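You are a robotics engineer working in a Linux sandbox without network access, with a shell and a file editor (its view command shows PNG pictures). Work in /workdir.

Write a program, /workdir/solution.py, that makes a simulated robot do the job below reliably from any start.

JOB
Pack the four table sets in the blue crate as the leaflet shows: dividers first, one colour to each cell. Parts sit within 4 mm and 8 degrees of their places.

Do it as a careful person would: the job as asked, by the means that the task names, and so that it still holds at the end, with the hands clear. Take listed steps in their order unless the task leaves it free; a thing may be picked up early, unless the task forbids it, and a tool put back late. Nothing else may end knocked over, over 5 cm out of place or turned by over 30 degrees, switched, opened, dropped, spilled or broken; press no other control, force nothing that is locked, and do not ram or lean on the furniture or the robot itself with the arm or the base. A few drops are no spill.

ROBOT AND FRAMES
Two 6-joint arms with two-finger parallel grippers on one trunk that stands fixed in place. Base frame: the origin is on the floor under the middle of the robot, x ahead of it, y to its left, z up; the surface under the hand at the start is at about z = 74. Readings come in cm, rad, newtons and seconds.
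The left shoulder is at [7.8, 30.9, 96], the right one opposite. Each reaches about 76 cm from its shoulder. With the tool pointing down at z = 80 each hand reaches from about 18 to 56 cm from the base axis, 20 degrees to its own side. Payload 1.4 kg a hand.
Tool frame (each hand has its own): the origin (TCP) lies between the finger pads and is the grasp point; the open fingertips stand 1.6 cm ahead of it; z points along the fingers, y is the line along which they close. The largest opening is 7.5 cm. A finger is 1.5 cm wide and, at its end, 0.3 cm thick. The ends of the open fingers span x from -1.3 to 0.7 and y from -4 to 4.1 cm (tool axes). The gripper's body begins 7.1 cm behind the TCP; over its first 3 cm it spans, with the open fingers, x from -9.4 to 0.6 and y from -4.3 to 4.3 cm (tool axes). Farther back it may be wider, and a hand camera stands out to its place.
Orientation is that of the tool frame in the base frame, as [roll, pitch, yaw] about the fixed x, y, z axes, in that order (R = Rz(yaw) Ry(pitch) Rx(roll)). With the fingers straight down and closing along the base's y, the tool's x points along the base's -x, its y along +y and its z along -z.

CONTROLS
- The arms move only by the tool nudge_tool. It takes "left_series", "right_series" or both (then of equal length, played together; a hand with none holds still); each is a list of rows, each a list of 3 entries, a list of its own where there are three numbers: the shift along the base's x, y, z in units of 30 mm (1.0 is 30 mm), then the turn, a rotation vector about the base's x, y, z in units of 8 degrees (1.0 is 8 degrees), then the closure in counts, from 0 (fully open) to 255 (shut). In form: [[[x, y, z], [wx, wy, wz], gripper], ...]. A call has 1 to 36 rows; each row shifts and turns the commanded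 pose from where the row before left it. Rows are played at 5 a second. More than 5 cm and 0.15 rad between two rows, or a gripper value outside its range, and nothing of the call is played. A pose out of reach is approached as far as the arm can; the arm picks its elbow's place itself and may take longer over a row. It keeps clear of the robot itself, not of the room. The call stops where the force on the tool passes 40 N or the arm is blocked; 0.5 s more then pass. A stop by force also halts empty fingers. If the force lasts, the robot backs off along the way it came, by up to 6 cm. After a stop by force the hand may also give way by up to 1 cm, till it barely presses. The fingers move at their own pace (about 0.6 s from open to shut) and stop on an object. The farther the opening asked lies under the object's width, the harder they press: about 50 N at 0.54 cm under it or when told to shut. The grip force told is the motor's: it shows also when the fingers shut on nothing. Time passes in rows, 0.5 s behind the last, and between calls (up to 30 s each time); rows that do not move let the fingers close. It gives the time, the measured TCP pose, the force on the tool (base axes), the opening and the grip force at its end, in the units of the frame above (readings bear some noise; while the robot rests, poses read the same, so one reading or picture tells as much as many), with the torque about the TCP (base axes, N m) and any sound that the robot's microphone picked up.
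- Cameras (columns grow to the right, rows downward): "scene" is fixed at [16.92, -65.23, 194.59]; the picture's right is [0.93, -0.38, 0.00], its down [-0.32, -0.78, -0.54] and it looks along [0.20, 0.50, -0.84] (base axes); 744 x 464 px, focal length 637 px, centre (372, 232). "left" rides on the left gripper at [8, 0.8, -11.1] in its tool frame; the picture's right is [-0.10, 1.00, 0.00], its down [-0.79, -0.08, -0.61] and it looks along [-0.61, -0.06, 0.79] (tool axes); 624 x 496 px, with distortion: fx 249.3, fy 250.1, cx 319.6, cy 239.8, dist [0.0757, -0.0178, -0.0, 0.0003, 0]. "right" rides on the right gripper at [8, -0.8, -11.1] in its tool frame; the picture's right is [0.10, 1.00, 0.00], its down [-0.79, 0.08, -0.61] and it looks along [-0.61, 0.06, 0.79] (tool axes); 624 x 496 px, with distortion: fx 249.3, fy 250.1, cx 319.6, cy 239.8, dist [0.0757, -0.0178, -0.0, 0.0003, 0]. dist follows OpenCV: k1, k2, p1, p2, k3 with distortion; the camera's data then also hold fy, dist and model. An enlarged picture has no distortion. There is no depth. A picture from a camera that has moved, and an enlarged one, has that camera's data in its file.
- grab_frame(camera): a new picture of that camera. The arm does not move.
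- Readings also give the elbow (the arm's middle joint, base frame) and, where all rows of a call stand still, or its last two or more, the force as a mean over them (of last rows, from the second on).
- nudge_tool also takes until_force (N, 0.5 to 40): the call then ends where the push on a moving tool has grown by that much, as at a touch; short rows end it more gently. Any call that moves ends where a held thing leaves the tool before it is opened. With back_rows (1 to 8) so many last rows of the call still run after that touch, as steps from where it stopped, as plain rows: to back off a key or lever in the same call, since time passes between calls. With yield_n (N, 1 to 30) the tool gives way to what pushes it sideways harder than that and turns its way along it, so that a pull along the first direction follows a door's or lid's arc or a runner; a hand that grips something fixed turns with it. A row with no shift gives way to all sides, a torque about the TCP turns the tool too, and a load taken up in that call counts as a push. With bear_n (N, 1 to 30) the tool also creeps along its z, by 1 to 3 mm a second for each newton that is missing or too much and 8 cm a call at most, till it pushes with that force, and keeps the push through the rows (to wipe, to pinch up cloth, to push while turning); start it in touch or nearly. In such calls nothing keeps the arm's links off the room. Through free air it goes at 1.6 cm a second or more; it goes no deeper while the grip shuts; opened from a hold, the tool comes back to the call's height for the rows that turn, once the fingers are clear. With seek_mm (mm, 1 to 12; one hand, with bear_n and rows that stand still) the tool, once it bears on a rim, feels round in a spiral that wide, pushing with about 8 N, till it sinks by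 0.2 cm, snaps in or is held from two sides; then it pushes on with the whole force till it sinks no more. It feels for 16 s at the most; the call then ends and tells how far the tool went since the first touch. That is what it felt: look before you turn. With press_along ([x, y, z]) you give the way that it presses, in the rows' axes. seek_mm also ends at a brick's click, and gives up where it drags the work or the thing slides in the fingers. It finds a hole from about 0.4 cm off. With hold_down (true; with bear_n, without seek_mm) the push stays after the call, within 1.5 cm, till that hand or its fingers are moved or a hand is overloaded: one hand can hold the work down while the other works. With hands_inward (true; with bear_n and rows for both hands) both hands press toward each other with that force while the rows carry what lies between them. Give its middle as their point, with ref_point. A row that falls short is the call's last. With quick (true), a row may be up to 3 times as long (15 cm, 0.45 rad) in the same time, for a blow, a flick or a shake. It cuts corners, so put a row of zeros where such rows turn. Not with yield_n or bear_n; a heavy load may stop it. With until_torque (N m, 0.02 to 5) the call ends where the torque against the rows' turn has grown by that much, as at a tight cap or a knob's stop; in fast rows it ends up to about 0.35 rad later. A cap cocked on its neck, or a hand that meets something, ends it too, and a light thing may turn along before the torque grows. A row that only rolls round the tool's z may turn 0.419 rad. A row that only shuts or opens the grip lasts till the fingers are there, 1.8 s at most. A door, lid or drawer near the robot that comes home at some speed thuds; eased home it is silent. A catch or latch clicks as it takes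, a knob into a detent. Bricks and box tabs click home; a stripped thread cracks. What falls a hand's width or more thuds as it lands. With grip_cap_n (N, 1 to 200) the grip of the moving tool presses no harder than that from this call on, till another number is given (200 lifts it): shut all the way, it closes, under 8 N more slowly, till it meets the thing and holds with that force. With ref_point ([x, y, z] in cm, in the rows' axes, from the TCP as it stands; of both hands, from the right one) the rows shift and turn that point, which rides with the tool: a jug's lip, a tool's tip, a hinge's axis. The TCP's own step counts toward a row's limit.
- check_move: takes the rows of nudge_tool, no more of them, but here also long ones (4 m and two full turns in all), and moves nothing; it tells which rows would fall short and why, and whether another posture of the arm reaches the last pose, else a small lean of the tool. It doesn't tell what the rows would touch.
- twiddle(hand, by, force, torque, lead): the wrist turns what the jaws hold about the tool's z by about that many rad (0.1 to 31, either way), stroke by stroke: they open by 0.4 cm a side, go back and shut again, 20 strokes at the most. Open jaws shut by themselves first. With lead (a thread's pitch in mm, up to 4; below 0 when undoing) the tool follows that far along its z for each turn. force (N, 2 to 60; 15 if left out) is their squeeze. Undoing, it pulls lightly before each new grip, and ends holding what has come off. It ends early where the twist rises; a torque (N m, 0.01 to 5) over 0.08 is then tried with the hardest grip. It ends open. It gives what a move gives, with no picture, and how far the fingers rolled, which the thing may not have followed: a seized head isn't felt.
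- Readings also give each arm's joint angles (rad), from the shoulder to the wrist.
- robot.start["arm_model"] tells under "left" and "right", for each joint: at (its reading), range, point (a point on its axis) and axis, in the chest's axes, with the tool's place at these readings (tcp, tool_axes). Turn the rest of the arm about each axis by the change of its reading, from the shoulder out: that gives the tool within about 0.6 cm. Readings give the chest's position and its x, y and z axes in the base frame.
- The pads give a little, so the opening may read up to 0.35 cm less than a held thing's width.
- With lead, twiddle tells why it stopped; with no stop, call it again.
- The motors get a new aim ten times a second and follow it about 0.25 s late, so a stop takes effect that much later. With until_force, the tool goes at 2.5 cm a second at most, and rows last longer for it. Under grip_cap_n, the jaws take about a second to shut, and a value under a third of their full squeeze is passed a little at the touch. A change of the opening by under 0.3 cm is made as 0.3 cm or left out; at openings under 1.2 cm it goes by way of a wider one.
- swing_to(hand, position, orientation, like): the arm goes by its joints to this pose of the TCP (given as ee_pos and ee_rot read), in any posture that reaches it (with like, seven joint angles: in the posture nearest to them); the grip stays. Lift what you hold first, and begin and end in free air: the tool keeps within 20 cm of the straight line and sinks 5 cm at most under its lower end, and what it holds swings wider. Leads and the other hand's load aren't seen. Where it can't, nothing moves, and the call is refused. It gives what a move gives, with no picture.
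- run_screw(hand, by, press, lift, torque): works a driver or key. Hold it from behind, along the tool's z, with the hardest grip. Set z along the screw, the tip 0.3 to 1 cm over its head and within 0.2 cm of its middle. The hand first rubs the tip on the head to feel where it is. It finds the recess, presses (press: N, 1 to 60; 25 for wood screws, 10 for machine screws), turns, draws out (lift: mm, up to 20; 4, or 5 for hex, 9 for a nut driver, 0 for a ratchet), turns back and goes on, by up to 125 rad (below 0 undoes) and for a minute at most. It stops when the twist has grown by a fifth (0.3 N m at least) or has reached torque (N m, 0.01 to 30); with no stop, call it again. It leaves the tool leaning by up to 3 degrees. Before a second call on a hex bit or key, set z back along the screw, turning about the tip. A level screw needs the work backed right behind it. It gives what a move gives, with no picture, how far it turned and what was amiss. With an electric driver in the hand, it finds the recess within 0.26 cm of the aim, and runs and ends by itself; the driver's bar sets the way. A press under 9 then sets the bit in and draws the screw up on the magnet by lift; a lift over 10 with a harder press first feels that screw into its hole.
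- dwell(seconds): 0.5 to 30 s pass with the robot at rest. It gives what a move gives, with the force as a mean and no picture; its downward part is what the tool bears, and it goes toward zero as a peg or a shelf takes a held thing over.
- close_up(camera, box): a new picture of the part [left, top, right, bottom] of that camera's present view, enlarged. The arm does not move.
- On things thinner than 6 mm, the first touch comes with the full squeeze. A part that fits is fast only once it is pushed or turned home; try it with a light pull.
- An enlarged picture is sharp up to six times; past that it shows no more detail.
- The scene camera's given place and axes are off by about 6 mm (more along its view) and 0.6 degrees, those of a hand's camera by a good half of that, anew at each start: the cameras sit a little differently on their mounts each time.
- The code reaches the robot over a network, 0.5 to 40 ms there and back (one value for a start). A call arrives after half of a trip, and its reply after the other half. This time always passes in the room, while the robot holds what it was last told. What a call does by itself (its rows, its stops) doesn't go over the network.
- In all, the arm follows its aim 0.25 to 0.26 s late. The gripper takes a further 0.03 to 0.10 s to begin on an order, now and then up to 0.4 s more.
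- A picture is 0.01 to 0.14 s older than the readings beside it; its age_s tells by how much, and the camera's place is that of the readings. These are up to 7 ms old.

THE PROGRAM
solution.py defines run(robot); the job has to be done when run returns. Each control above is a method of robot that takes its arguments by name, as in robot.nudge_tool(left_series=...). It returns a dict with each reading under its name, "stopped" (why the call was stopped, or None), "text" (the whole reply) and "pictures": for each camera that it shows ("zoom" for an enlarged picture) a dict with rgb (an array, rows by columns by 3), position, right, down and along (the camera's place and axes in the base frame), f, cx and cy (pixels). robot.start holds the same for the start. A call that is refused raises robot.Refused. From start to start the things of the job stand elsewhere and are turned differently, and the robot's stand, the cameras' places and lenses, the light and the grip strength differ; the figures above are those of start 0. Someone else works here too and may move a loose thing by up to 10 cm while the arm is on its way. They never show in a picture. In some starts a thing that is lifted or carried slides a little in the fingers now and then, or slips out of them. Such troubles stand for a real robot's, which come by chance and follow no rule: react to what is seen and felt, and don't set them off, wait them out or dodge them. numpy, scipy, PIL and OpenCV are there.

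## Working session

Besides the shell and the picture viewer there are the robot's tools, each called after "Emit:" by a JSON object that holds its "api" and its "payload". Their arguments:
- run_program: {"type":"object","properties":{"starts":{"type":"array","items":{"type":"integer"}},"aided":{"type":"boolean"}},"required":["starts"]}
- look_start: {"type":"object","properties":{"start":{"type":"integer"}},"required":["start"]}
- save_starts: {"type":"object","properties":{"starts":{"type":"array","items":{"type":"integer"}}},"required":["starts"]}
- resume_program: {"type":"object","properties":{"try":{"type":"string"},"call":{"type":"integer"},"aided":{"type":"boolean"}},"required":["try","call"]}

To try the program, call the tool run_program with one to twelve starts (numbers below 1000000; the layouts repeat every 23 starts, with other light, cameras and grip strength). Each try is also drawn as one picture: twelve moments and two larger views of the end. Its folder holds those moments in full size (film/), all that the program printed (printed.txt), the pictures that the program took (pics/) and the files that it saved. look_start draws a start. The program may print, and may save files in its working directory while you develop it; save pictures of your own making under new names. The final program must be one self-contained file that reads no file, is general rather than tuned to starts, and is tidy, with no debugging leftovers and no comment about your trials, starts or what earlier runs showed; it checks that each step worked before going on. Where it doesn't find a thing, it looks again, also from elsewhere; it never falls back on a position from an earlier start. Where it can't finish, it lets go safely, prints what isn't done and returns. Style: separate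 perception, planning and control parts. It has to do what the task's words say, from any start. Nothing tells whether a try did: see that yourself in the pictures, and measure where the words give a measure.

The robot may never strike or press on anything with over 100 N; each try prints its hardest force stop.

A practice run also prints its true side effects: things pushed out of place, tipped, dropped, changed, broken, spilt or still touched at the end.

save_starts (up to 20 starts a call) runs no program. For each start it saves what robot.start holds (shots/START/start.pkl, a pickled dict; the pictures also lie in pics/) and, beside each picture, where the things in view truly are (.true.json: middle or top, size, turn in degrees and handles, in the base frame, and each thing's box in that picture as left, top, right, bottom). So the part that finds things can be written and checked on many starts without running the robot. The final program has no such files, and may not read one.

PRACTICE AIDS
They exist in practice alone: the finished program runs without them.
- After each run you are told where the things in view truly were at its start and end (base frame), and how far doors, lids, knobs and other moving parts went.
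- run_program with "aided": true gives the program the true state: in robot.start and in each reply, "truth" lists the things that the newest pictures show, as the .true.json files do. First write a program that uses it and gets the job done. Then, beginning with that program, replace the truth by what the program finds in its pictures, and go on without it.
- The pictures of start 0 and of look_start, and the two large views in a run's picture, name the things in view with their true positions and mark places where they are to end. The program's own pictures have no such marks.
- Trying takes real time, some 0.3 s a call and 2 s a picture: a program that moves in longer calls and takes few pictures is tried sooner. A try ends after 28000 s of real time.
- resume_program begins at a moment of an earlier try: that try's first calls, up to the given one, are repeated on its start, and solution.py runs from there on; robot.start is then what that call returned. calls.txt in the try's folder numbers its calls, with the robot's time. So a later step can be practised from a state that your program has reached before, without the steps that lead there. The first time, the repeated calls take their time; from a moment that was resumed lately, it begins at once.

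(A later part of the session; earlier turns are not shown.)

```bash
cd /workdir && cat src/f_control.py src/z_dev.py; cat dev/t26.py; cat dev/t6.py
```

```text
# ======================================================================================================
# CONTROL
# ======================================================================================================

class Setback(Exception):
    """A move or a step did not work out. It may be tried again."""


class Drive:
    """Commands for one arm. Friction makes each joint rest short of its command, so the command leads the goal."""
    LEAST_TURN = 0.0012

    def __init__(self, hand):
        self.hand, self.command, self.closure = hand, hand.reading, 0
        self.in_step = False
        self.heading = np.zeros(6)
        self.friction = np.ones((2, 6))

    def usual_lead(self, q):
        torques = abs(gravity_torques(self.hand.name, q))
        return np.array([4.5, 2.0, 6.0, 8.5, 9.0, 9.0]) / 1000 + torques * np.array([0, 2.0, 2.0, 7.0, 10.0, 0]) / 1000

    def commands_along(self, path):
        """The commands under which the readings follow a path. A joint that is to stay is eased off."""
        commands, reached, lead = [], self.hand.reading, self.command - self.hand.reading
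        limit = self.usual_lead(reached) * np.where(abs(path - reached).max(axis=0) > self.LEAST_TURN, 2.5, 0.5)
        lead = np.clip(lead, -limit, limit)
        for q in path:
            moving = abs(q - reached) > self.LEAST_TURN
            self.heading = np.where(moving, np.sign(q - reached), self.heading)
            needed = self.usual_lead(q) * np.where(self.heading > 0, *self.friction)
            sticking = self.heading * lead - abs(q - self.hand.reading) / 4
            lead, reached = np.where(moving, [self.heading * np.maximum(needed, sticking), q], [lead, reached])
            commands.append(np.clip(reached + lead, JOINT_LOW, JOINT_HIGH))
        return commands

    def learn(self, before):
        """Learns the friction from how far the joints that have just moved rest behind their command."""
        q = self.hand.reading
        share = np.clip(self.heading * (self.command - q) / self.usual_lead(q), 0.3, 2.5)
        for row, sign in zip(self.friction, (1, -1)):
            row += 0.25 * (share - row) * ((self.heading == sign) & (sign * (q - before) > 0.004))

    def rows(self, commands, stride):
        """Rows for nudge_tool that pass through the commands, moving by about stride in each."""
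        poses = [tool_at(self.hand.name, q) for q in [self.command] + commands]
        steps = [twist_between(*pair) for pair in zip(poses, poses[1:])]
        lengths = np.cumsum([0] + [max(np.linalg.norm(step[:3]), 32 * np.linalg.norm(step[3:])) + 1e-6 for step in steps])
        count = math.ceil(lengths[-1] / stride) + min(3, int(1.5 * lengths[-1] / stride))
        paces = np.minimum(np.minimum(np.arange(1, count + 1) / 2, np.arange(count, 0, -1) ** 1.5 / 6), 1)
        rows, last = [], poses[0]
        for length in np.cumsum(paces) / paces.sum() * lengths[-1]:
            q = [np.interp(length, lengths, joint) for joint in np.transpose([self.command] + commands)]
            pose = tool_at(self.hand.name, q)
            rows.append([((pose[:3, 3] - last[:3, 3]) / 3).tolist(),
                         (rotation_vector(pose @ inverse(last)) / (8 * DEG)).tolist(), self.closure])
            last = pose
        self.command = commands[-1]
        return rows

    def pause(self, count):
        return [[[0, 0, 0], [0, 0, 0], self.closure]] * count


class Rig:
    """The robot's controls, in terms of true poses."""

    def __init__(self, robot, world):
        self.robot, self.world = robot, world
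        self.drives = {hand: Drive(hand) for hand in world.hands.values()}
        self.lenses = {camera: (np.array(picture['rgb'].shape[1::-1]), picture['f'], (picture['cx'], picture['cy']))
                       for camera, picture in robot.start['pictures'].items()}

    def call(self, control, **arguments):
        try:
            reply = getattr(self.robot, control)(**arguments)
        except self.robot.Refused as refusal:
            for drive in self.drives.values():
                drive.in_step = False
            raise Setback(f'{control} was refused: {refusal}') from refusal
        self.world.read(reply, {hand: drive.command for hand, drive in self.drives.items()})
        return reply

    def picture(self, camera, target=None, radius=0.0):
        """A new view without distortion: the whole field, or enlarged round a target."""
        size, focal, centre = self.lenses[camera]
        middle, half = size / 2, size / 2
        if target is not None:
            point = apply(inverse(self.world.cameras[camera].pose), target)
            half = half * np.clip(radius * focal / point[2] / half[1], 1 / 6, 1)
            middle = np.clip(point[:2] / point[2] * focal + centre, half, size - half)
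        reply = self.robot.close_up(camera=camera, box=np.concatenate([middle - half, middle + half]).round(2).tolist())
        return self.world.view(camera, reply['pictures']['zoom'])

    def get_in_step(self, hand):
        """Makes the arm's command known, by sending the arm to where it is. It must be in free air."""
        drive = self.drives[hand]
        if not drive.in_step:
            drive.command = np.clip(hand.reading, JOINT_LOW, JOINT_HIGH)
            pose = tool_at(hand.name, drive.command)
            with contextlib.suppress(Setback):
                self.call('swing_to', hand=hand.name, position=pose[:3, 3].tolist(),
                          orientation=Rotation.from_matrix(pose[:3, :3]).as_euler('xyz').tolist())
            drive.in_step = True

    def play(self, hand, rows):
        drive = self.drives[hand]
        for first in range(0, len(rows), 36):
            reply = self.call('nudge_tool', **{f'{hand.name}_series': rows[first:first + 36]})
            if reply['stopped'] or 'out of reach' in reply['text']:
                drive.command, drive.in_step = hand.reading, False
                raise Setback(f'the {hand.name} arm was stopped: ' + (reply['stopped'] or 'out of reach'))

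    def follow(self, hand, path, stride):
        """Moves along joint readings and waits till the arm rests."""
        self.get_in_step(hand)
        drive = self.drives[hand]
        self.play(hand, drive.rows(drive.commands_along(path), stride) + drive.pause(3))

    def fly(self, hand, path):
        """Moves briskly through free air, where the joints' lag tells their friction."""
        before = hand.reading
        self.follow(hand, path, 3.6)
        self.expect(hand, path[-1], 1.5)
        self.drives[hand].learn(before)

    def line(self, hand, *goals, stride=1.5):
        """Moves the tool straight from pose to pose."""
        path = []
        for start, end in zip((hand.pose,) + goals, goals):
            twist = twist_between(start, end)
            count = math.ceil(max(np.linalg.norm(twist[:3]), 20 * np.linalg.norm(twist[3:])) / 0.4 + 1e-9)
            path += [hand.reading_for(start @ from_twist(twist * k / count)) for k in range(1, count + 1)]
        self.follow(hand, path, stride)

    @staticmethod
    def expect(hand, q, tolerance):
        """Makes sure that nothing has kept the tool from where some joint readings put it."""
        if np.linalg.norm((tool_at(hand.name, q) - tool_at(hand.name, hand.reading))[:3, 3]) > tolerance:
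            raise Setback(f'the {hand.name} hand has met something')

    def withdraw(self, hand, grasp):
        """Draws open fingers off a part."""
        self.line(hand, moved(hand.pose, (grasp.standoff + 0.7) * way_out(hand.pose, grasp)))

    def aim(self, hand, points, frame, targets, tolerances):
        """Trims the wrist till the shoulder alone can lower points that ride with the tool onto their targets.

        The wrist makes the finest steps. Targets and their tolerances are given along the axes of a frame."""
        weights, reluctance = 1 / np.ravel(tolerances), np.diag([1e4, 0, 1e4, 10, 10, 30])
        for patience in np.linspace(1, 2, 8):
            rates = np.vstack([frame[:3, :3].T @ hand.rates(point) for point in points]) * weights[:, None]
            misses = (targets - apply(inverse(frame) @ hand.pose, points)).ravel() * weights
            trim = np.linalg.solve(rates.T @ rates + reluctance ** 2, rates.T @ misses) * (0, 0, 0, 1, 1, 1)
            if abs(rates @ trim).reshape(-1, 3)[:, :2].max() < patience:
                break
            self.follow(hand, [hand.reading + trim], 3.0)

    def hoist(self, hand, point, rise):
        """Raises a point that rides with the tool, by the shoulder alone."""
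        self.follow(hand, [hand.reading + rise / hand.rates(point)[2, 1] * np.eye(6)[1]], 0.6)

    def lower(self, hand, point, height, tolerance):
        """Takes a point that rides with the tool down to a height, in two pushes at most."""
        for _ in range(2):
            above = apply(hand.pose, point)[2] - height
            if above > tolerance:
                self.hoist(hand, point, -above)

    def set_gap(self, hand, gap):
        """Sets the opening that the fingers take in the next move."""
        self.drives[hand].closure = round(255 * (1 - gap / FULL_GAP))

    def grip(self, hand, gap):
        """Eases the arm off whatever it presses on, and then moves the fingers."""
        self.get_in_step(hand)
        drive = self.drives[hand]
        easing = drive.rows(drive.commands_along([hand.reading]), 3.0)
        self.set_gap(hand, gap)
        self.play(hand, easing + drive.pause(2))


# ---- development hooks ----
import pickle as _pk, time as _tm, traceback as _tb
np.set_printoptions(precision=2, suppress=True, linewidth=200)
_F = None; _EV = []; _S = dict(n=0, t=0, truth={}, ids={}, agree={})
def _log(*a): print('%4d %6.1f' % (_S['n'], _S['t']), *a, file=_F, flush=True)
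def _id(t): return _S['ids'].setdefault(t, len(_S['ids']))
def _nm(t): return '%s%s%d' % (t.colour[0], t.kind[:3], _id(t))
def _tw(a, b): return twist_between(a, b) * [10, 10, 10, 57.3, 57.3, 57.3]
class _Proxy:
    def __init__(s, r): s._r = r; s.start = r.start; s.Refused = r.Refused
    def __getattr__(s, name):
        def f(**k):
            r = getattr(s._r, name)(**k); _S['n'] += 1; _S['t'] = r.get('time', _S['t'])
            if not r.get('pictures'): _S['truth'] = {}
            elif r.get('truth'):
                T = r['truth']; T = T.get('things') if isinstance(T, dict) else T
                _S['truth'].update({(x['name'], tuple(x['centre'])): x for x in T if 'centre' in x})
            W = ('sound', 'heard', 'thud', 'click', 'out of reach', 'stop')
            if r.get('stopped') or any(w in r['text'] for w in W[:-1]): _log('TEXT', r['stopped'], [l for l in r['text'].split('\n') if any(w in l for w in W)])
            return r
        return f
def _wrap(cls, name):
    def deco(f):
        orig = getattr(cls, name); setattr(cls, name, lambda *a, **k: f(orig, *a, **k))
    return deco
@_wrap(World, 'read')
def _(o, w, reply, commands=None): o(w, reply, commands); _S['reply'] = reply
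@_wrap(World, 'view')
def _(o, w, camera, picture):
    v = o(w, camera, picture); v.n = _S['n']; _S['k'] = v.k = _S.get('k', -1) + 1; return v
def _dump(name, w, views, extra=None):
    _pk.dump((w, [(v.k, v.n, v.camera, v.pose, v.robot) for v in views], extra), open(name, 'wb'))
@_wrap(World, 'observe')
def _(o, w, views, t, *a):
    if t is w.crate: _dump('w%03d.pkl' % _S['n'], w, views, (_S.get('focus'), list(_S['truth'].values())))
    return o(w, views, t, *a)
@_wrap(World, 'discover')
def _(o, w, views, *a): _dump('d%03d.pkl' % _S['n'], w, views, a); return o(w, views, *a)
def _truth_rel(w, t):
    T = list(_S['truth'].values())
    for x in T:
        if x['name'] == 'blue crate': _S['crate'] = shift(*x['centre'][:2], 74) @ turn('z', (x['yaw'] + 90) * DEG)
    if 'crate' not in _S: return ''
    est = apply(inverse(w.crate.pose) @ t.pose, t.shape.middle)
    c = [(apply(inverse(_S['crate']), x['centre']), x) for x in T if x['name'].startswith(t.colour) and x['name'].endswith(t.kind)]
    c = [e for e in c if np.linalg.norm(e[0] - est) < 6]
    return 'true-est %s tilt %s/%.0f' % (((c[0][0] - est) * 10).round(1), c[0][1]['tilt'], tilt_of(t.pose) / DEG) if c else ''
@_wrap(Scout, 'look')
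def _(o, p, cams, f=None, *a, **k):
    w = p.world; before = f and f.local; c0 = w.crate.pose
    views, res = o(p, cams, f, *a, **k); s = ''
    for v in views:
        s += ' ' + v.camera[0] + ':' + ','.join('%d/%d' % w.agreement([v], t) for t in (w.crate, f) if t)
        im = cv2.resize(np.clip(v.rgb[:, :, ::-1] * 1.3, 0, 255).astype(np.uint8), None, fx=1.5, fy=1.5, interpolation=cv2.INTER_CUBIC)
        for t in w.things:
            pose = inverse(v.pose) @ t.pose
            if not v.contains(apply(pose, t.shape.cloud[::10])).any(): continue
            u = (v.project(apply(pose, visible_outline(v, t, pose, w.blockers(v, t, pose)).points)) + .5) * 1.5 - .5
            for q in u: cv2.circle(im, (int(q[0] * 16), int(q[1] * 16)), 10, (255, 0, 255), -1, cv2.LINE_AA, 4)
        cv2.putText(im, str(v.n), (5, 20), 0, .7, (0, 255, 255), 2); cv2.imwrite('ov%03d.jpg' % v.n, im)
    ends = ''
    if f and f.kind == 'divider' and (f.holder or f.in_crate): ends = (apply(inverse(w.crate.pose) @ f.pose, [12.7 * X, -12.7 * X]) - (0, 0, 4.6)).ravel().round(2)
    _log('look', res, s, *(('| d', _tw(before, f.local).round(1), _truth_rel(w, f), ends) if f else ()))
    return views, res
@_wrap(Rig, 'follow')
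def _(o, rig, h, path, *a, **k):
    q0 = h.reading.copy(); o(rig, h, path, *a, **k); _EV.append(('follow', _S['n'], h.name, q0, path[-1], rig.drives[h].command, h.reading.copy(), rig.drives[h].heading.copy()))
    a, b, c = (tool_at(h.name, q) for q in (q0, path[-1], h.reading))
    _log('  move', h.name[0], (b - a)[:3, 3], 'miss', ((c - b)[:3, 3] * 10).round(1), 'dq', ((h.reading - path[-1]) * 1000).round().astype(int), 'F', np.round(_S['reply'][h.name + '_force']).astype(int), h.gap)
@_wrap(Rig, 'grip')
def _(o, rig, h, gap): o(rig, h, gap); _log('  grip', round(gap, 2), '->', h.gap, h.grip_force)
@_wrap(Handler, 'pick')
def _(o, p, t, hold):
    _S['focus'] = t; _log('PICK', _nm(t), hold.hand.name, 'cost %.1f' % hold.cost, t.pose[:3, 3], 'off %.1f tilt %.0f lean %.0f elbow %.2f' % (hold.grasp.holding[0, 3], 180 - tilt_of(hold.grasp.holding) / DEG, math.asin(hold.tool[2, 1]) / DEG, hold.hand.reading_for(hold.tool)[2])); return o(p, t, hold)
@_wrap(Handler, 'put_down')
def _(o, p, t, goal, hold):
    _log('PUT', _nm(t), goal.local[:3, 3], 'cost %.1f elbow %.2f' % (hold.cost, hold.hand.reading_for(hold.tool)[2])); r = o(p, t, goal, hold)
    _log('PLACED', _nm(t), ((t.pose - goal.pose)[:3, 3] * 10).round(1), 'tilt %.1f misfit %.2f' % (tilt_of(t.local) / DEG, misfit(t, goal)), _truth_rel(p.world, t)); return r
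@_wrap(Scout, 'discover')
def _(o, p, r, wanted, *a):
    old = list(p.world.things); o(p, r, wanted, *a); _log('FOUND', len(p.world.things), *['%s %s' % (_nm(t), t.pose[:3, 3].round(1)) + (' ' + _truth_rel(p.world, t) if len(old) > 12 else '') for t in p.world.things if t not in old], 'MISSING', dict(p.world.missing(wanted)))
@_wrap(World, 'reconsider')
def _(o, w, v, t):
    c, l = t.conviction, t.local; o(w, v, t)
    if c != t.conviction: _log('  FLIP?', v.camera, '%.1f -> %.1f' % (c, t.conviction), 'FLIPPED' * (l is not t.local))
@_wrap(Setback, '__init__')
def _(o, e, *a):
    o(e, *a); _log('SETBACK', *a); _S['sb'] = _S.get('sb', 0) + 1
    if _S['sb'] > _MAXSB: raise RuntimeError('too many setbacks')
_MAXSB = 4
@_wrap(Packer, 'stand_back')
def _(o, p):
    o(p); _log('FINAL', *['%s%s:%.2f/%d' % (q.colour[0], q.kind[:3], min([misfit(t, q) for t in p.world.of_kind(q.kind, q.colour)] + [99]), q.attempts) for q in p.places])
@_wrap(Packer, 'fill_one')
def _(o, p, *a, **k):
    if sum(q.attempts for q in p.places) > 4 + _MAXSB + sum(q.attempts > 0 for q in p.places): raise RuntimeError('too many redos')
    r, p.rig.robot = p.rig.robot, None; _pk.dump((p, _S['ids']), open('ck%03d.pkl' % _S['n'], 'wb')); p.rig.robot = r
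    return o(p, *a, **k)
class _U(_pk.Unpickler):
    def find_class(s, m, n): return globals()[n] if n in globals() and not m.startswith(('numpy', 'scipy', 'coll')) else super().find_class(m, n)
@_wrap(Packer, '__init__')
def _(o, p, robot):
    if robot.start['time'] == 0: return o(p, robot)
    name = open('/workdir/dev/resume.txt').read().split(); q, _S['ids'] = _U(open('/workdir/runs/%s/ck%03d.pkl' % (name[0], int(name[1])), 'rb')).load()
    vars(p).update(vars(q)); p.rig.robot = robot; _S['n'] = int(name[1]); _S['resumed'] = True
@_wrap(Packer, 'get_bearings')
def _(o, p): _S.get('resumed') or o(p)
_run = run
def run(robot):
    global _F; _F = open('log.txt', 'w'); t0 = _tm.time()
    import sys, types
    if __name__ not in sys.modules or vars(sys.modules[__name__]) is not globals():
        m = sys.modules[__name__] = types.ModuleType(__name__); vars(m).update(globals())
    try: _run(_Proxy(robot))
    except Exception: _log(_tb.format_exc()); print(_tb.format_exc()[-400:])
    finally: _pk.dump((None, _EV), open('events.pkl', 'wb')); print('real %.0f s cpu %.0f' % (_tm.time() - t0, _tm.process_time()))
# plan from random fallen poses
exec(open('/workdir/dev/t6.py').read().split("if __name__")[0])
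rng=np.random.default_rng(1)
for kind in sys.argv[1].split(','):
  for s in map(int,sys.argv[2:]):
    w=truth_world(s); t0=time.time(); out=''; p=packer(w); n=0
    for g in p.places:
        t=next(t for t in w.of_kind(g.kind,g.colour) if t.parent is None)
        p.handler.vacated.append((t.kind,Frame(t.pose)))
        if g.kind==kind: break
        w.put(t,g.pose,spread_of(.1,.01),w.crate)
    if os.environ.get('LAST'):
        for g2 in p.places:
            if g2.kind==kind and g2 is not g: w.put(next(u for u in w.of_kind(kind,g2.colour) if u.parent is None and u is not t),g2.pose,spread_of(.1,.01),w.crate)
    home=t.pose.copy(); S=surroundings_of(w,[t])
    for k in range(8):
        while 1:
            a=rng.uniform(0,.5); c=home[:3,3]*(1-a)+a*g.pose[:3,3]+rng.normal(0,3.5,3)
            P=turn('z',rng.uniform(0,6.3))@(ATTITUDES[kind][2] if t.round else ATTITUDES[kind][k%len(ATTITUDES[kind])])
            P=moved(P,c-apply(P,t.shape.middle)); P=moved(P,(TRAY_Z-apply(P,t.shape.corners)[:,2].min())*Z)
            if S.clearance([(P,t.shape)],1,0)>0.1: break
        w.put(t,P,spread_of(.1,.01)); o=' '
        for leg in range(5):
            c=Router(w,t).best_route(g,p.rests_for(kind),p.free_spots())
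            if not c.take:
                R=Router(w,t); T=[(h,gr,t.slack_pose@sp@gr.closing) for h in R.hands for gr in R.grasps for sp in R.spins if t.round or gr.flat]
                T=[(h,gr,x) for h,gr,x in T if x[2,2]<-.6]
                o+='X(%.0f,%.0f y%.0f reach%d take%d)'%(*t.middle[:2],math.atan2(*t.pose[1::-1,0 if kind=='divider' else 2])/DEG,sum(posture_cost(h,x,[LIFT*Z,4*way_out(x,gr)])<99 for h,gr,x in T),sum(R.taking(h,gr,t).cost<99 for h in R.hands for gr in R.grasps))
                if os.environ.get('WHY'):
                    for h,gr,x in T:
                        if posture_cost(h,x,[LIFT*Z,4*way_out(x,gr)])<99: print('  tilt %.0f lean %.0f'%(math.asin(x[2,0])/DEG,math.asin(x[2,1])/DEG),[round(float(R.surroundings.clearance([b])),1) for b in h.bodies(h.reading_for(x),gr.entry_gap)])
                    sys.exit()
                break
            o+='%s%.1f'%(c.take.hand.name[0].upper(),c.take.cost+c.put.cost)+'H'*(c.put.hand is not c.take.hand)
            if c.put.tool is None:
                t.grasp=c.put.grasp; w.put(t,c.put.hand.pose@inverse(t.grasp.holding),spread_of(.1,.01),c.put.hand); o+='>'; continue
            if c.stop is g: break
            w.put(t,c.stop.pose,spread_of(.1,.01),c.stop.parent); o+='>' if t.upright else '_'
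        out+=o
    print(kind,s,w.crate.pose[:2,3].round().astype(int),out,'%.0fs'%(time.time()-t0),flush=True)
exec(open('/workdir/dev/h.py').read())
def truth_world(s):
    st=pickle.load(open(f'/workdir/shots/{s}/start.pkl','rb')); w=World(st)
    for t in json.load(open(f'/workdir/shots/{s}/pics/000_scene.true.json'))['things']:
        k,c,T=truth_pose(t); w.put(Thing(k,c),T,spread_of(.1,.01))
    w.crate=w.things[0]
    y=w.of_kind('divider','yellow')[0].pose@turn('z',90*DEG)
    if y[0,0]<0: y=y@turn('z',math.pi)
    for k,c,T in [('bowl',c,y@shift(a,b)) for c,a,b in(('white',-22,9.5),('green',-9.8,9.5),('green',-22,-2.3),('white',-9.8,-2.3))]+[('spoon',c,y@shift(a,-12.8)) for c,a in(('white',-23.85),('green',-18.25),('white',-12.65),('green',-7.05))]+[('cup','green',shift(*(a*w.of_kind('cup','white')[0].pose[:3,3]+(1-a)*w.of_kind('cup','white')[1].pose[:3,3]))) for a in(1/3,2/3)]:
        if all(np.linalg.norm(t.pose[:3,3]-T[:3,3])>5 for t in w.of_kind(k,c)): w.put(Thing(k,c),T,spread_of(.1,.01))
    return w
def gs(h): return '(o%.0f t%.0f l%.0f e%.2f)'%(h.grasp.holding[0,3],180-tilt_of(h.grasp.holding)/DEG,abs(math.asin(h.tool[2,1]))/DEG,h.hand.reading_for(h.tool)[2])
def packer(w):
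    p=Packer.__new__(Packer); p.world=w; p.steps=leaflet_steps(w.crate); p.latest=None; p.handler=Handler(w,None,None); return p
if __name__=='__main__':
  for s in map(int,sys.argv[2:]):
    w=truth_world(s); t0=time.time(); out=''; p=packer(w)
    while (pl:=p.open_places()):
        t,g,_=p.choose(pl); o=' '+t.kind[0]
        if t.kind[:3] in sys.argv[1]:
          for rests in (p.rests_for(t.kind),[]):
            c=Router(w,t).best_route(g,rests)
            if not c.take: o+='XXXX'; break
            o+='%s%.1f'%(c.take.hand.name[0].upper(),c.take.cost+c.put.cost)+'H'*(c.put.hand is not c.take.hand)
            if t.kind=='divider': o+=gs(c.take)+gs(c.put)*(c.put.hand is not c.take.hand)
            elif t.kind=='spoon': o+='e'*(c.take.grasp.entry_gap>5)
            elif t.kind=='cup': o+='t%.0f'%(180-tilt_of(c.take.grasp.holding)/DEG)
            if c.stop is g: break
            w.put(t,c.stop.pose,spread_of(.1,.01),c.stop.parent); o+='>'
          out+=o
        if t.parent is None: p.handler.vacated.append((t.kind,Frame(t.pose)))
        w.put(t,g.pose,spread_of(.1,.01),w.crate)
    print(s,w.crate.pose[:2,3].round().astype(int),out,'%.0fs'%(time.time()-t0),flush=True)
```

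```bash
cd /workdir && cat src/d_world.py
```

```text
# ------------------------------------------------------------------------------------------------------
# Tracking: one Kalman filter over the things, the cameras' mounts and the arms' errors
# ------------------------------------------------------------------------------------------------------

class Frame:
    """Something whose pose in its parent's axes is estimated. Without a parent it stands in the room."""

    def __init__(self, local=np.eye(4), parent=None):
        self.local, self.parent = local, parent

    @property
    def pose(self):
        return self.local if self.parent is None else self.parent.pose @ self.local

    @property
    def estimate(self):
        return self.local

    def assume(self, estimate):
        self.local = estimate

    def own_sensitivity(self):
        return np.eye(6)

    def correct(self, change):
        self.local = self.local @ from_twist(change)


class Thing(Frame):
    def __init__(self, kind, colour, shape=None):
        super().__init__()
        self.kind, self.colour = kind, colour
        self.shape = shape or SHAPES.get(kind) or DIVIDERS[colour]
        self.round = isinstance(self.shape, Vessel)
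        self.painted = self.round and colour == 'white'
        self.grasp, self.conviction = None, math.inf

    @property
    def holder(self):
        return self.parent if isinstance(self.parent, Hand) else None

    @property
    def in_crate(self):
        return isinstance(self.parent, Thing)

    @property
    def upright(self):
        return tilt_of(self.pose) < 12 * DEG

    @property
    def middle(self):
        return apply(self.pose, self.shape.middle)

    @property
    def slack_pose(self):
        """The pose in which to take it. A spoon must be plumb to leave its pocket, and level to leave the table."""
        pose = self.pose
        if self.kind != 'spoon' or self.holder:
            return pose
        if not self.upright:
            return pose @ turn('z', math.atan(pose[2, 1] / pose[2, 0]) if abs(pose[2, 0]) > 0.85 else 0)
        return shift(*apply(pose, 1.5 * Z) - 1.5 * Z) @ turn('z', math.atan2(pose[1, 0], pose[0, 0]))

    def __str__(self):
        return f'{self.colour} {self.kind}'


class OpenJaws(Shape):
    """The open fingers, by which a hand's camera sees how it sits on its mount."""

    def __init__(self):
        super().__init__([solid.corners + sign * FULL_GAP / 2 * Y
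                          for sign, finger in FINGERS.items() for solid in finger.solids])

    def outline(self, eye):
        outline = super().outline(eye)
        return Outline(*(column[(outline.points[:, ::2] > -4.2).all(axis=1)] for column in outline))


class Hand:
    """The true tool. Each joint is off its reading by an offset, its gearing, sag, play and a slow drift."""
    DEVIATIONS = np.array([[0.03] * 6, [0.005] * 6, [0, 0.002, 0.004, 0.012, 0.012, 0], [0.002] * 6, [0.002] * 6])

    def __init__(self, name):
        self.name, self.parent = name, Frame()
        self.errors = np.zeros(self.DEVIATIONS.shape)
        self.errors[3] = -0.0013
        self.reading, self.play, self.gap, self.grip_force = None, np.zeros(6), FULL_GAP, 0.0
        self.local = None

    @property
    def pose(self):
        return self.parent.local @ self.local

    @property
    def empty(self):
        """Whether the fingers are shut on nothing."""
        return self.gap < 0.08

    def causes(self, q):
        return np.array([np.ones(6), q - (0, 0.5, 1.5, 1, 1.57, 0), gravity_torques(self.name, q) - (0, 9, 5, 0, 0, 0),
                         self.play, np.ones(6)])

    def excess(self, q):
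        """How far the true joints lie beyond their readings."""
        return (self.errors * self.causes(q)).sum(axis=0)

    @property
    def estimate(self):
        return self.errors

    def assume(self, estimate):
        self.errors = estimate
        self.local = tool_at(self.name, self.reading + self.excess(self.reading))

    def correct(self, change):
        self.assume(self.errors + change.reshape(self.errors.shape))

    def own_sensitivity(self):
        return np.tile(tool_jacobian(self.name, self.reading), len(self.errors)) * self.causes(self.reading).ravel()

    def rates(self, point):
        """How a point that rides with the tool moves through the room for a turn of each joint."""
        return self.pose[:3, :3] @ adjoint(shift(*-point))[:3] @ tool_jacobian(self.name, self.reading)

    def reading_for(self, pose):
        """The joint readings at which the tool truly has a pose."""
        q = joints_for(self.name, inverse(self.parent.local) @ pose)
        return q - self.excess(q - self.errors[0])

    def head(self, tool, gap, fingers=FINGERS):
        """The two fingers, the palm and the camera for a pose of the tool, as (pose, shape) pairs."""
        return ([(tool @ shift(y=sign * gap / 2), shape) for sign, shape in fingers.items()]
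                + [(tool, PALM), (tool, HAND_CAMERA[self.name])])

    def bodies(self, q, gap, fingers=FINGERS):
        """The arm's head and its three links at the readings q."""
        *links, tool = (self.parent.local @ frame for frame in link_frames(self.name, q + self.excess(q)))
        return self.head(tool, gap, fingers) + list(zip(links, ARM_LINKS))


class Tracker:
    MODEL_ERROR = spread_of(0.025, 0.002)

    def __init__(self):
        self.blocks, self.covariance = {}, np.zeros((0, 0))

    def restart(self, frame, spread):
        """Forgets what was known of a frame's errors."""
        if frame not in self.blocks:
            self.blocks[frame] = slice(len(self.covariance), len(self.covariance) + len(spread))
            self.covariance = np.pad(self.covariance, (0, len(spread)))
        self.covariance[self.blocks[frame]] = self.covariance[:, self.blocks[frame]] = 0
        self.loosen(frame, spread)

    def loosen(self, frame, spread):
        self.covariance[self.blocks[frame], self.blocks[frame]] += spread

    def turn(self, frame, change):
        """Changes a frame's pose, and keeps what is known of its errors."""
        frame.local, block, matrix = frame.local @ change, self.blocks[frame], adjoint(inverse(change))
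        self.covariance[block] = matrix @ self.covariance[block]
        self.covariance[:, block] = self.covariance[:, block] @ matrix.T

    def leave_behind(self, frame):
        """A frame that stays where another one is now, and takes over all that is known of that place."""
        place = Frame(frame.local, frame.parent)
        self.blocks[place] = self.blocks.pop(frame)
        return place

    def save(self):
        return self.covariance.copy(), dict(self.blocks), [frame.estimate for frame in self.blocks]

    def restore(self, saved):
        self.covariance, self.blocks = saved[0].copy(), dict(saved[1])
        for frame, estimate in zip(self.blocks, saved[2]):
            frame.assume(estimate)

    def drift(self, hand, travel):
        """Lets a hand's drift wander as its joints travel."""
        kept = math.exp(-travel / 0.6)
        rows = np.arange(self.blocks[hand].stop - 6, self.blocks[hand].stop)
        self.covariance[rows] *= kept
        self.covariance[:, rows] *= kept
        self.covariance[rows, rows] += (1 - kept ** 2) * Hand.DEVIATIONS[-1] ** 2

    def sensitivity(self, frame):
        if frame.parent is None:
            matrix = np.zeros((6, len(self.covariance)))
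        else:
            matrix = adjoint(inverse(frame.local)) @ self.sensitivity(frame.parent)
        matrix[:, self.blocks[frame]] += frame.own_sensitivity()
        return matrix

    def relation(self, origin, frame):
        """A frame's pose in another's axes, its spread, and its sensitivity to the filter's state."""
        pose = inverse(origin.pose) @ frame.pose
        matrix = self.sensitivity(frame) - adjoint(inverse(pose)) @ self.sensitivity(origin)
        return pose, matrix @ self.covariance @ matrix.T + self.MODEL_ERROR, matrix

    def absorb(self, camera, thing, sighting):
        """Corrects all frames by a sighting; after a large correction, once more from there."""
        for _ in range(2):
            pose, spread, matrix = self.relation(camera, thing)
            damping = np.linalg.inv(np.eye(6) + sighting.information @ spread)
            lever = self.covariance @ matrix.T
            change = lever @ damping @ (sighting.information @ twist_between(pose, sighting.pose) + sighting.pull)
            for frame, block in self.blocks.items():
                frame.correct(change[block])
            if np.linalg.norm(matrix[:3] @ change) < 1.0:
                break
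        self.covariance -= lever @ damping @ sighting.information @ lever.T
        self.covariance = (self.covariance + self.covariance.T) / 2


Find = namedtuple('Find', 'support kind colour pose fallen')


class World:
    """What is known of the robot and of the things on the table."""
    GOOD, SURE, SURPRISE = 0.55, 0.82, 30

    def __init__(self, start):
        self.tracker, self.things, self.crate = Tracker(), [], Thing('crate', 'blue')
        self.mishaps = []
        self.hands = {name: Hand(name) for name in HANDS}
        for hand in self.hands.values():
            self.tracker.restart(hand.parent, spread_of(0.2, (0.008, 0.008, 0.001), shift(*arm_base(hand.name))))
            self.tracker.restart(hand, np.diag(Hand.DEVIATIONS.ravel() ** 2))
        self.read(start)
        self.cameras = {}
        for name, picture in start['pictures'].items():
            pose, hand = shift(*picture['position']), self.hands.get(name)
            axes = np.column_stack([picture[axis] for axis in ('right', 'down', 'along')])
            pose[:3, :3] = Rotation.from_matrix(axes).as_matrix()
            self.cameras[name] = Frame(inverse(tool_at(name, hand.reading)) @ pose if hand else pose, hand)
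            self.tracker.restart(self.cameras[name], spread_of((0.35, 0.35, 0.6), 0.007) if hand
                                 else spread_of((0.7, 0.7, 1.3), 0.012))
        self.trays = Frame(), Frame()
        for carrier in (*self.trays, self.crate):
            self.tracker.restart(carrier, spread_of(0, 0))
        self.jaws = {name: Thing('jaws', 'dark', OpenJaws()) for name in HANDS}
        for name, jaws in self.jaws.items():
            jaws.parent = self.hands[name]
            self.tracker.restart(jaws, spread_of(0.04, 0.005))
        self.blank = self.tracker.save()

    def forget(self):
        """Forgets all that pictures have told."""
        self.things = []
        self.tracker.restore(self.blank)

    def read(self, reply, commands=None):
        """Takes in the readings of a reply; the joints' commands tell on which side of their play they lie."""
        for name, hand in self.hands.items():
            pose = shift(*reply[f'{name}_ee_pos'])
            pose[:3, :3] = Rotation.from_euler('xyz', reply[f'{name}_ee_rot']).as_matrix()
            reading = np.delete(np.array(reply[f'{name}_joint angles'], float), 2)
            weights = np.repeat([1 / 0.01, 1 / 0.001], 3)
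            rows = np.vstack([tool_jacobian(name, reading) * weights[:, None], np.eye(6) / 0.001])
            misfit = np.append(twist_between(tool_at(name, reading), pose) * weights, np.zeros(6))
            reading += np.linalg.lstsq(rows, misfit, rcond=None)[0]
            if commands:
                self.tracker.drift(hand, np.linalg.norm(reading - hand.reading))
                hand.play = np.clip((commands[hand] - reading) / (0.002, 0.01, 0.01, 0.008, 0.008, 0.008), -1, 1)
            hand.reading = reading
            hand.gap, hand.grip_force = reply[f'{name}_finger_gap'], reply[f'{name}_finger_force']
            hand.assume(hand.errors)

    def put(self, thing, pose, spread, parent=None):
        """Believes a thing to be at a pose in the room from now on, and to move with a parent."""
        thing.parent, thing.local = parent, pose if parent is None else inverse(parent.pose) @ pose
        self.tracker.restart(thing, spread)
        if thing not in self.things:
            self.things.append(thing)

    def carrier_at(self, point):
        """What a thing that rests at a point moves with: the crate, or the tray on that side of it."""
        x, y, _ = apply(inverse(self.crate.pose), point)
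        return self.crate if max(abs(x), abs(y)) < Crate.HALF else self.trays[int(y > 0)]

    def drag(self, carrier, point, vector, doubt):
        """Believes a tray or the crate to have been dragged at a point, by a vector give or take some doubt."""
        carrier.local = moved(carrier.local, vector)
        self.tracker.loosen(carrier, spread_of((doubt, doubt, 0), (0, 0, doubt / 20),
                                               inverse(carrier.local) @ shift(*point)))

    def unsettle(self):
        """Trusts what is known a little less, as is fitting after a surprise."""
        for hand in self.hands.values():
            self.tracker.loosen(hand, np.diag((Hand.DEVIATIONS.ravel() / 8) ** 2))
        for carrier, side in zip((*self.trays, self.crate), (-1, 1, 0)):
            self.drag(carrier, self.crate.middle + 32 * side * Y, 0 * Z, 0.3)

    def shake(self, point):
        """Doubts where the parts stand that are near a point at which something has fallen."""
        for thing in self.things:
            if thing.round and not thing.holder and np.linalg.norm((thing.middle - point)[:2]) < 13:
                self.tracker.loosen(thing, resting_spread(thing.pose, 0.3, 0))

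    def of_kind(self, kind, colour=None):
        return [thing for thing in self.things if thing.kind == kind and colour in (None, thing.colour)]

    def missing(self, wanted):
        """What is not known of the wanted numbers for each kind and colour."""
        return wanted - Counter((thing.kind, thing.colour) for thing in self.things)

    def load_of(self, hand):
        return next((thing for thing in self.things if thing.parent is hand), None)

    def other(self, hand):
        return next(other for other in self.hands.values() if other is not hand)

    def view(self, camera, picture):
        """A picture that was taken just now."""
        bodies = [body for hand in self.hands.values() for body in hand.bodies(hand.reading, hand.gap, FINGER_COVERS)
                  if body[1] is not HAND_CAMERA.get(camera)]
        pose = self.cameras[camera].pose
        return View(camera, picture, pose, triangles_from(pose, bodies + [(np.eye(4), TRUNK)]))

    def blockers(self, view, thing, pose):
        """The triangles that may hide a thing at a pose, both in a camera's axes."""
        middle, bodies = apply(pose, thing.shape.middle), []
        for other in self.things:
            centre = apply(inverse(view.pose) @ other.pose, other.shape.middle)
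            nearest = middle * np.clip(centre @ middle / (middle @ middle), 0, 1)
            if other is not thing and np.linalg.norm(centre - nearest) < other.shape.radius + thing.shape.radius:
                bodies.append((other.pose, other.shape))
        return np.concatenate([view.robot, triangles_from(view.pose, bodies)])

    def see_jaws(self, view):
        """Corrects a hand camera's mount by the open fingers in its picture."""
        jaws = self.jaws[view.camera]
        expected, spread, _ = self.tracker.relation(self.cameras[view.camera], jaws)
        sighting = fit_outline(view, jaws, expected, spread, np.zeros((0, 3, 3)))
        if sighting and sighting.quality > self.GOOD:
            self.tracker.absorb(self.cameras[view.camera], jaws, sighting)
            view.pose = self.cameras[view.camera].pose

    def fit(self, view, thing, expected, spread):
        """Fits a thing near a pose in the camera's axes. None if too little of it shows."""
        if not view.contains(apply(expected, thing.shape.cloud[::10])).any():
            return None
        blockers = self.blockers(view, thing, expected)
        sighting = fit_outline(view, thing, expected, spread, blockers)
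        if sighting and sighting.quality < self.SURE and is_wide(spread):
            search = ColourSearch(view, thing, expected[2, 3], view.mask_of(view.robot))
            for start in search.near(expected, spread)[:6 if thing.kind == 'crate' else 1]:
                other = fit_outline(view, thing, expected, spread, blockers, start)
                if other and other.quality * other.count > sighting.quality * sighting.count:
                    sighting = other
        return sighting

    def take_in(self, view, thing):
        """Corrects all estimates by a thing in a picture, if it shows there about where it is expected."""
        view.pose = self.cameras[view.camera].pose
        expected, spread, _ = self.tracker.relation(self.cameras[view.camera], thing)
        sighting = self.fit(view, thing, expected, spread)
        needed = self.SURE if thing is self.crate and is_wide(spread / 3) else self.GOOD
        if sighting and sighting.quality > needed and sighting.surprise < self.SURPRISE:
            self.tracker.absorb(self.cameras[view.camera], thing, sighting)
            view.pose = self.cameras[view.camera].pose

    def agreement(self, views, thing):
        """How many points of a thing's outline lie on edges, and how many should show, as it is now believed to be."""
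        matched = shown = 0
        for view in views:
            view.pose = self.cameras[view.camera].pose
            sighting = self.fit(view, thing, inverse(view.pose) @ thing.pose, 3 * Tracker.MODEL_ERROR)
            if sighting:
                matched += sighting.count * sighting.quality * ramp(sighting.surprise, 40, 10)
                shown += sighting.count
        return matched, shown

    def observe(self, views, thing):
        """Updates by a thing in pictures of one moment. It may have moved a little, if that fits better.

        True if it was found, False if not, None if no picture shows its place."""
        if thing.holder:
            slack = held_spread(thing, thing.local)
            creep = slack / 100
        elif not thing.upright:
            slack, creep = loose_spread(thing.shape, 0.4), loose_spread(thing.shape, 0.04)
        else:
            spin, wobble = SPIN_DOUBT[thing.kind], TIP_DOUBT[thing.kind]
            rise, tip = (0.4, 0.08) if thing.in_crate else (0.05, wobble)
            slack = resting_spread(thing.pose, 0.5, spin, rise, tip)
            creep = resting_spread(thing.pose, 0.05, spin / 10, 0, wobble / 3)
        before, best = self.tracker.save(), (-math.inf,)
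        for share, first in itertools.product((0, 1), range(len(views))):
            self.tracker.restore(before)
            self.tracker.loosen(thing, slack if share else creep)
            for view in views[first:] + views[:first]:
                self.take_in(view, thing)
            matched, shown = self.agreement(views, thing)
            score = matched - 0.4 * shown - share * (0.05 * shown + 5)
            if score > best[0]:
                best = score, self.tracker.save(), matched > self.GOOD * shown if shown else None
            if matched >= 0.85 * shown:
                break
        self.tracker.restore(best[1])
        return best[2]

    def candidates(self, view, thing):
        """Poses in the room at which a picture may show a thing standing, apart from the other known things."""
        known = [(other.pose, other.shape) for other in self.things if other not in (thing, self.crate)]
        hidden = view.mask_of(np.concatenate([view.robot, triangles_from(view.pose, known)]))
        search = ColourSearch(view, thing, 1.15 * (view.pose[2, 3] - TRAY_Z - 4), hidden)
        spread = resting_spread(np.eye(4), 0.5, SPIN_DOUBT[thing.kind], 0.1, 0.02)
        for pose in search.standing(view.pose, TRAY_Z, STANDING_YAWS[thing.kind]):
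            sighting = fit_outline(view, thing, pose, spread, self.blockers(view, thing, pose))
            if sighting and sighting.quality > self.GOOD:
                yield stood_at(TRAY_Z, view.pose @ sighting.pose, view.pose[:3, 3])

    def support(self, views, thing, pose, freedom, spread):
        """How well several pictures agree that a thing is near a pose, and the pose that they agree on.

        That one may differ from the given pose by freedom, and what each picture shows by spread."""
        information, pull, votes = np.linalg.inv(freedom), np.zeros(6), []
        for view in views:
            sighting = self.fit(view, thing, inverse(view.pose) @ pose, spread)
            if sighting is None:
                continue
            shown = sighting.count / len(thing.shape.outline(inverse(sighting.pose)[:3, 3]).points)
            filled = colour_fill(view, thing, sighting.pose, self.blockers(view, thing, sighting.pose))
            votes.append(shown * max(-0.3, min(sighting.quality - 0.015 * sighting.surprise, filled + 0.2) - 0.5))
            if votes[-1] > 0:
                weight = np.linalg.solve(np.eye(6) + sighting.information @ spread, sighting.information)
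                information += weight
                pull += weight @ twist_between(pose, view.pose @ sighting.pose)
        return sum(votes) - 0.7 * max(votes + [0]), pose @ from_twist(np.linalg.solve(information, pull))

    def standing_finds(self, views, kind, colour):
        thing = Thing(kind, colour)
        for pose in apart(np.array([pose for view in views for pose in self.candidates(view, thing)]), 0.7, 20):
            support, pose = self.support(views, thing, pose, resting_spread(pose, 1.0, SPIN_DOUBT[kind]),
                                         resting_spread(pose, 0.35, SPIN_DOUBT[kind], 0.25, 0.025))
            yield Find(support, kind, colour, pose, False)

    def fallen_finds(self, views, kind, colour, centre):
        thing = Thing(kind, colour)
        for pose in LooseSearch(views, thing, self.things, centre).candidates(ATTITUDES[kind]):
            for size in (0.3, 0.15, 0.15):
                spread = loose_spread(thing.shape, size)
                support, pose = self.support(views, thing, pose, 9 * spread, spread)
            yield Find(support - 0.15, kind, colour, pose, True)

    def discover(self, views, wanted, centre=None):
        """Adds missing parts that several pictures show standing on a tray, or else lying anyhow near a centre."""
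        finds = []
        for kind, colour in self.missing(wanted):
            finds += self.standing_finds(views, kind, colour)
            if centre is not None:
                finds += self.fallen_finds(views, kind, colour, centre)
        for support, kind, colour, pose, fallen in sorted(finds, key=lambda find: -find.support):
            thing, clash = Thing(kind, colour), mistakable if fallen else overlap
            if (support > 0.2 and self.missing(wanted)[kind, colour]
                    and not any(clash(thing, pose, other) for other in self.things)):
                standing = resting_spread(pose, 0.4, SPIN_DOUBT[kind], 0.05, TIP_DOUBT[kind])
                self.put(thing, pose, loose_spread(thing.shape, 0.25) if fallen else standing, self.carrier_at(pose[:3, 3]))
                thing.conviction = 2.0 if fallen and not thing.round else math.inf

    def reconsider(self, view, thing):
        """Weighs whether a part that has fallen is really the other way round, if a picture can tell."""
        pose = inverse(view.pose) @ thing.pose
        across, along, _ = abs(unit(inverse(pose)[:3, 3] - thing.shape.middle))
        if thing.conviction > 40 or (across > 0.5 if thing.kind == 'spoon' else along < 0.5):
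            return
        reversal = REVERSALS[thing.kind]
        sightings = [self.fit(view, thing, option, loose_spread(thing.shape, 0.1)) for option in (pose, pose @ reversal)]
        if all(sightings):
            misses, reversed_misses = ((1 - sighting.quality) * sighting.count + sighting.surprise / 4
                                       for sighting in sightings)
            thing.conviction += reversed_misses - misses
        if thing.conviction < 0:
            thing.conviction = 2 - thing.conviction
            self.tracker.turn(thing, reversal)

    def crate_candidates(self, view):
        """Poses in the room at which a picture may show the crate, turned as little as can be from how it stood."""
        search = ColourSearch(view, self.crate, view.pose[2, 3] - TABLE_Z, view.mask_of(view.robot))
        return [max((view.pose @ pose @ turn('z', quarter * 90 * DEG) for quarter in range(4)),
                    key=lambda turned: turned[:3, 0] @ self.crate.pose[:3, 0])
                for pose in search.standing(view.pose, TABLE_Z, STANDING_YAWS['crate'])]

    def discover_crate(self, view):
        """Finds the crate in a picture that shows most of it. True if that worked."""
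        tip = 0.1 if view.camera in HANDS else 0.02
        for pose in self.crate_candidates(view):
            sighting = self.fit(view, self.crate, inverse(view.pose) @ pose, spread_of(2.5, (tip, tip, 0.07)))
            if sighting and sighting.quality > self.SURE and sighting.count > 125:
                pose = stood_at(TABLE_Z, view.pose @ sighting.pose, view.pose[:3, 3])
                self.put(self.crate, pose, resting_spread(pose, 5.0, 0.1, 0.05))
                self.tracker.absorb(self.cameras[view.camera], self.crate, sighting)
                return self.observe([view], self.crate)
        return False


STANDING_YAWS = {'crate': (-45 * DEG, 45 * DEG), 'divider': (65 * DEG, 115 * DEG), 'spoon': (-10 * DEG, 10 * DEG),
                 'dish': (0, 0), 'bowl': (0, 0), 'cup': (0, 0)}
# How a part that has fallen tends to lie, and the turns after which it looks nearly the same.
ATTITUDES = {'divider': [turn('x', 90 * DEG)], 'spoon': [turn('y', 86 * DEG), turn('y', -90 * DEG)],
             **{kind: [turn('x', angle * DEG) for angle in (0, 15, side)]
                for kind, side in (('dish', 30), ('bowl', 50), ('cup', 86))}}
REVERSALS = {'divider': shift(z=4.2) @ turn('x', math.pi), 'spoon': turn('z', math.pi)}
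SPIN_DOUBT = {'crate': 0.03, 'divider': 0.03, 'spoon': 0.1, 'dish': 0.002, 'bowl': 0.002, 'cup': 0.002}
TIP_DOUBT = {'crate': 0.001, 'divider': 0.03, 'spoon': 0.05, 'dish': 0.003, 'bowl': 0.003, 'cup': 0.003}
# How a part that is let go settles off its aim: sideways, about the vertical, in height and in tilt.
SETTLING = {'divider': (0.04, 0.003, 0.02, 0.002), 'spoon': (0.06, 0.08, 0.02, 0.03), 'dish': (0.2, 0, 0.02, 0.002),
            'bowl': (0.2, 0, 0.03, 0.005), 'cup': (0.2, 0, 0.04, 0.015)}


def is_wide(spread):
    """Whether a pose is so doubtful that an outline may settle on the wrong edges."""
    return np.trace(spread[:3, :3]) > 0.6


def held_spread(thing, local):
    """How a thing may sit otherwise between the fingers. A flat one can only slide and turn along their pads."""
    side, twist = {'divider': (0.015, 0.002), 'spoon': (0.08, 0.03)}.get(thing.kind, (0.15, 0.08))
    return spread_of((0.4, side, 0.4), (twist, 0.08, min(twist, 0.04)), inverse(local) @ shift(z=0.7))


def triangles_from(camera, bodies):
    """The triangles of (pose, shape) pairs in a camera's axes."""
    return np.concatenate([np.zeros((0, 3, 3))]
                          + [apply(inverse(camera) @ pose, shape.triangles) for pose, shape in bodies])


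def stood_at(height, pose, eye):
    """A seen pose, set upright and slid along its line of sight to a height."""
    ray = pose[:3, 3] - eye
    return shift(*eye + ray * (height - eye[2]) / ray[2]) @ turn('z', math.atan2(pose[1, 0], pose[0, 0]))


def mistakable(thing, pose, other):
    """Whether a thing at a pose would have much of its brim where another part has its own."""
    if other.kind not in BRIMS:
        return False
    distances, _ = KDTree(apply(other.pose, BRIMS[other.kind])).query(apply(pose, BRIMS[thing.kind]))
    return np.median(distances) < 0.9


def overlap(thing, pose, other):
    """Whether a thing at a pose would stand where another one is."""
    def covers(shape, frame, point):
        return (abs(apply(inverse(frame), point)[:2]) < shape.corners[:, :2].max(axis=0) + 1.0).all()
    return covers(other.shape, other.pose, pose[:3, 3]) or covers(thing.shape, pose, other.pose[:3, 3])
```

```bash
cd /workdir && cat src/a_base.py | sed -n 1,110p; grep -n "def loose_spread" -A8 src/c_perception.py; cat dev/rep.py dev/ev.sh dev/x3.py
```

```text
"""Pack four table sets into the blue crate as the leaflet shows.

GEOMETRY    poses, the arms' kinematics, and the shapes of the hand and of the parts
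PERCEPTION  finds things in pictures, and tracks them together with the arms' own errors
PLANNING    chooses the arm, the grasp and free paths
CONTROL     drives the soft joints to true poses
TASK        the leaflet's steps, each one checked

Lengths are in cm and angles in rad. A pose is a 4 x 4 matrix. A twist is a small change of a pose in
its own axes: a shift, then a rotation vector.
"""
import contextlib
import functools
import itertools
import math
from collections import Counter, namedtuple

import cv2
import numpy as np
from scipy.ndimage import gaussian_filter1d, maximum_filter1d
from scipy.optimize import linear_sum_assignment
from scipy.spatial import ConvexHull, KDTree
from scipy.spatial.transform import Rotation

# ======================================================================================================
# GEOMETRY
# ======================================================================================================

DEG = math.pi / 180
X, Y, Z = np.eye(3)
TABLE_Z = 74.0
TRAY_Z = TABLE_Z + 0.4


def shift(x=0.0, y=0.0, z=0.0):
    pose = np.eye(4)
    pose[:3, 3] = x, y, z
    return pose


def turn(axis, angle):
    """A rotation about the axis named 'x', 'y' or 'z'."""
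    i, j = {'x': (1, 2), 'y': (2, 0), 'z': (0, 1)}[axis]
    pose = np.eye(4)
    pose[i, i] = pose[j, j] = math.cos(angle)
    pose[j, i] = math.sin(angle)
    pose[i, j] = -pose[j, i]
    return pose


def inverse(pose):
    result = np.eye(4)
    result[:3, :3] = pose[:3, :3].T
    result[:3, 3] = -pose[:3, 3] @ pose[:3, :3]
    return result


def from_twist(twist):
    pose = shift(*twist[:3])
    pose[:3, :3] = cv2.Rodrigues(np.array(twist[3:], float))[0]
    return pose


def rotation_vector(matrix):
    skew = np.array([matrix[2, 1] - matrix[1, 2], matrix[0, 2] - matrix[2, 0], matrix[1, 0] - matrix[0, 1]]) / 2
    sine, cosine = math.sqrt(skew @ skew), (matrix[0, 0] + matrix[1, 1] + matrix[2, 2] - 1) / 2
    if cosine < -0.99:
        return Rotation.from_matrix(matrix[:3, :3]).as_rotvec()
    return skew * math.atan2(sine, cosine) / sine if sine > 1e-12 else skew


def twist_between(start, end):
    change = inverse(start) @ end
    return np.concatenate([change[:3, 3], rotation_vector(change)])


def apply(pose, points):
    return np.asarray(points) @ pose[:3, :3].T + pose[:3, 3]


def moved(pose, vector):
    """The pose shifted by a vector that is given in the parent's axes."""
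    return shift(*vector) @ pose


def unit(vectors):
    return vectors / (np.linalg.norm(vectors, axis=-1, keepdims=True) + 1e-12)


def ramp(value, zero, one):
    return np.clip((value - zero) / (one - zero), 0, 1)


def tilt_of(pose):
    return math.acos(min(1.0, max(-1.0, pose[2, 2])))


# ------------------------------------------------------------------------------------------------------
# Kinematics: base turn, shoulder, elbow, wrist pitch, wrist yaw, roll
# ------------------------------------------------------------------------------------------------------

HANDS = ('left', 'right')
SIDE = {'left': 1, 'right': -1}
JOINT_LOW = np.array([-2.48, -1.43, 0.36, -1.43, 0.14, -1.95])
JOINT_HIGH = np.array([2.91, 1.95, 2.95, 1.43, 3.0, 1.95])
SHOULDER_OFFSET, UPPER_ARM, FOREARM, WRIST_LINK = 2.0, 26.4, (24.5, 0.0, 6.0), 7.4
WRIST_TO_TOOL = turn('y', math.pi / 2) @ shift(4.4, 0, 16.63)
TOOL_TO_WRIST = inverse(WRIST_TO_TOOL)


419:def loose_spread(shape, size):
420-    """The spread of a thing whose every point may be off by some size."""
421-    sides = np.ptp(shape.corners, axis=0)
422-    turns = 3 * size / np.sqrt(sides @ sides - sides ** 2) * (1, 1, not isinstance(shape, Vessel))
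423-    return spread_of(size, turns, shift(*shape.middle))
424-
425-
426-def adjoint(pose):
427-    """Turns a twist of a frame into the twist of its parent that moves the frame alike."""
def rep(f,*pairs):
    f='/workdir/src/'+f; s=open(f).read()
    for a,b in zip(pairs[::2],pairs[1::2]):
        assert s.count(a)==1,(s.count(a),a); s=s.replace(a,b)
    open(f,'w').write(s)
for r in "$@"; do echo "== $r"; grep -v "^    " /workdir/runs/$r/log.txt | grep -E "PICK|PLACED|SETBACK|FOUND|TEXT|FINAL|DIPPED|^[A-Za-z]*Error" | sed -E 's/ +/ /g; s/\[ /[/g; s/ \]/]/g; s/\.([] ])/\1/g; s/true-est/te/; s/(FOUND [0-9]+).*MISSING/\1/; s/(PICK [a-z0-9]+ .)[a-z]+ cost ([0-9.]+) \[[^]]*\]/\1 c\2/; s/ (off|tilt|lean|elbow|misfit) / \1/g' | cut -d' ' -f2,4- | cut -c1-230 | awk '/PICK|DIPPED/{printf "%s | ",$0; next}{print}'; done
_MAXSB = 1
_ls = leaflet_steps
@_wrap(Packer, 'open_places')
def _(o, p): return [q for q in p.steps[-1] if not p.occupant(q)]
@_wrap(Handler, 'dip')
def _(o, p, t, seat, *a):
    o(p, t, seat, *a); _log('DIPPED', _tw(seat.pose, t.pose).round(1))
@_wrap(Rig, 'lower')
def _(o, rig, h, point, height, tol):
    t = rig.world.load_of(h)
    if t: r = h.rates(point)[:, 1]; a = apply(h.pose, point); a = a - r / r[2] * (a[2] - height - .9); _log('AIMED', apply(inverse(rig.world.crate.pose), a))
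    o(rig, h, point, height, tol)
```

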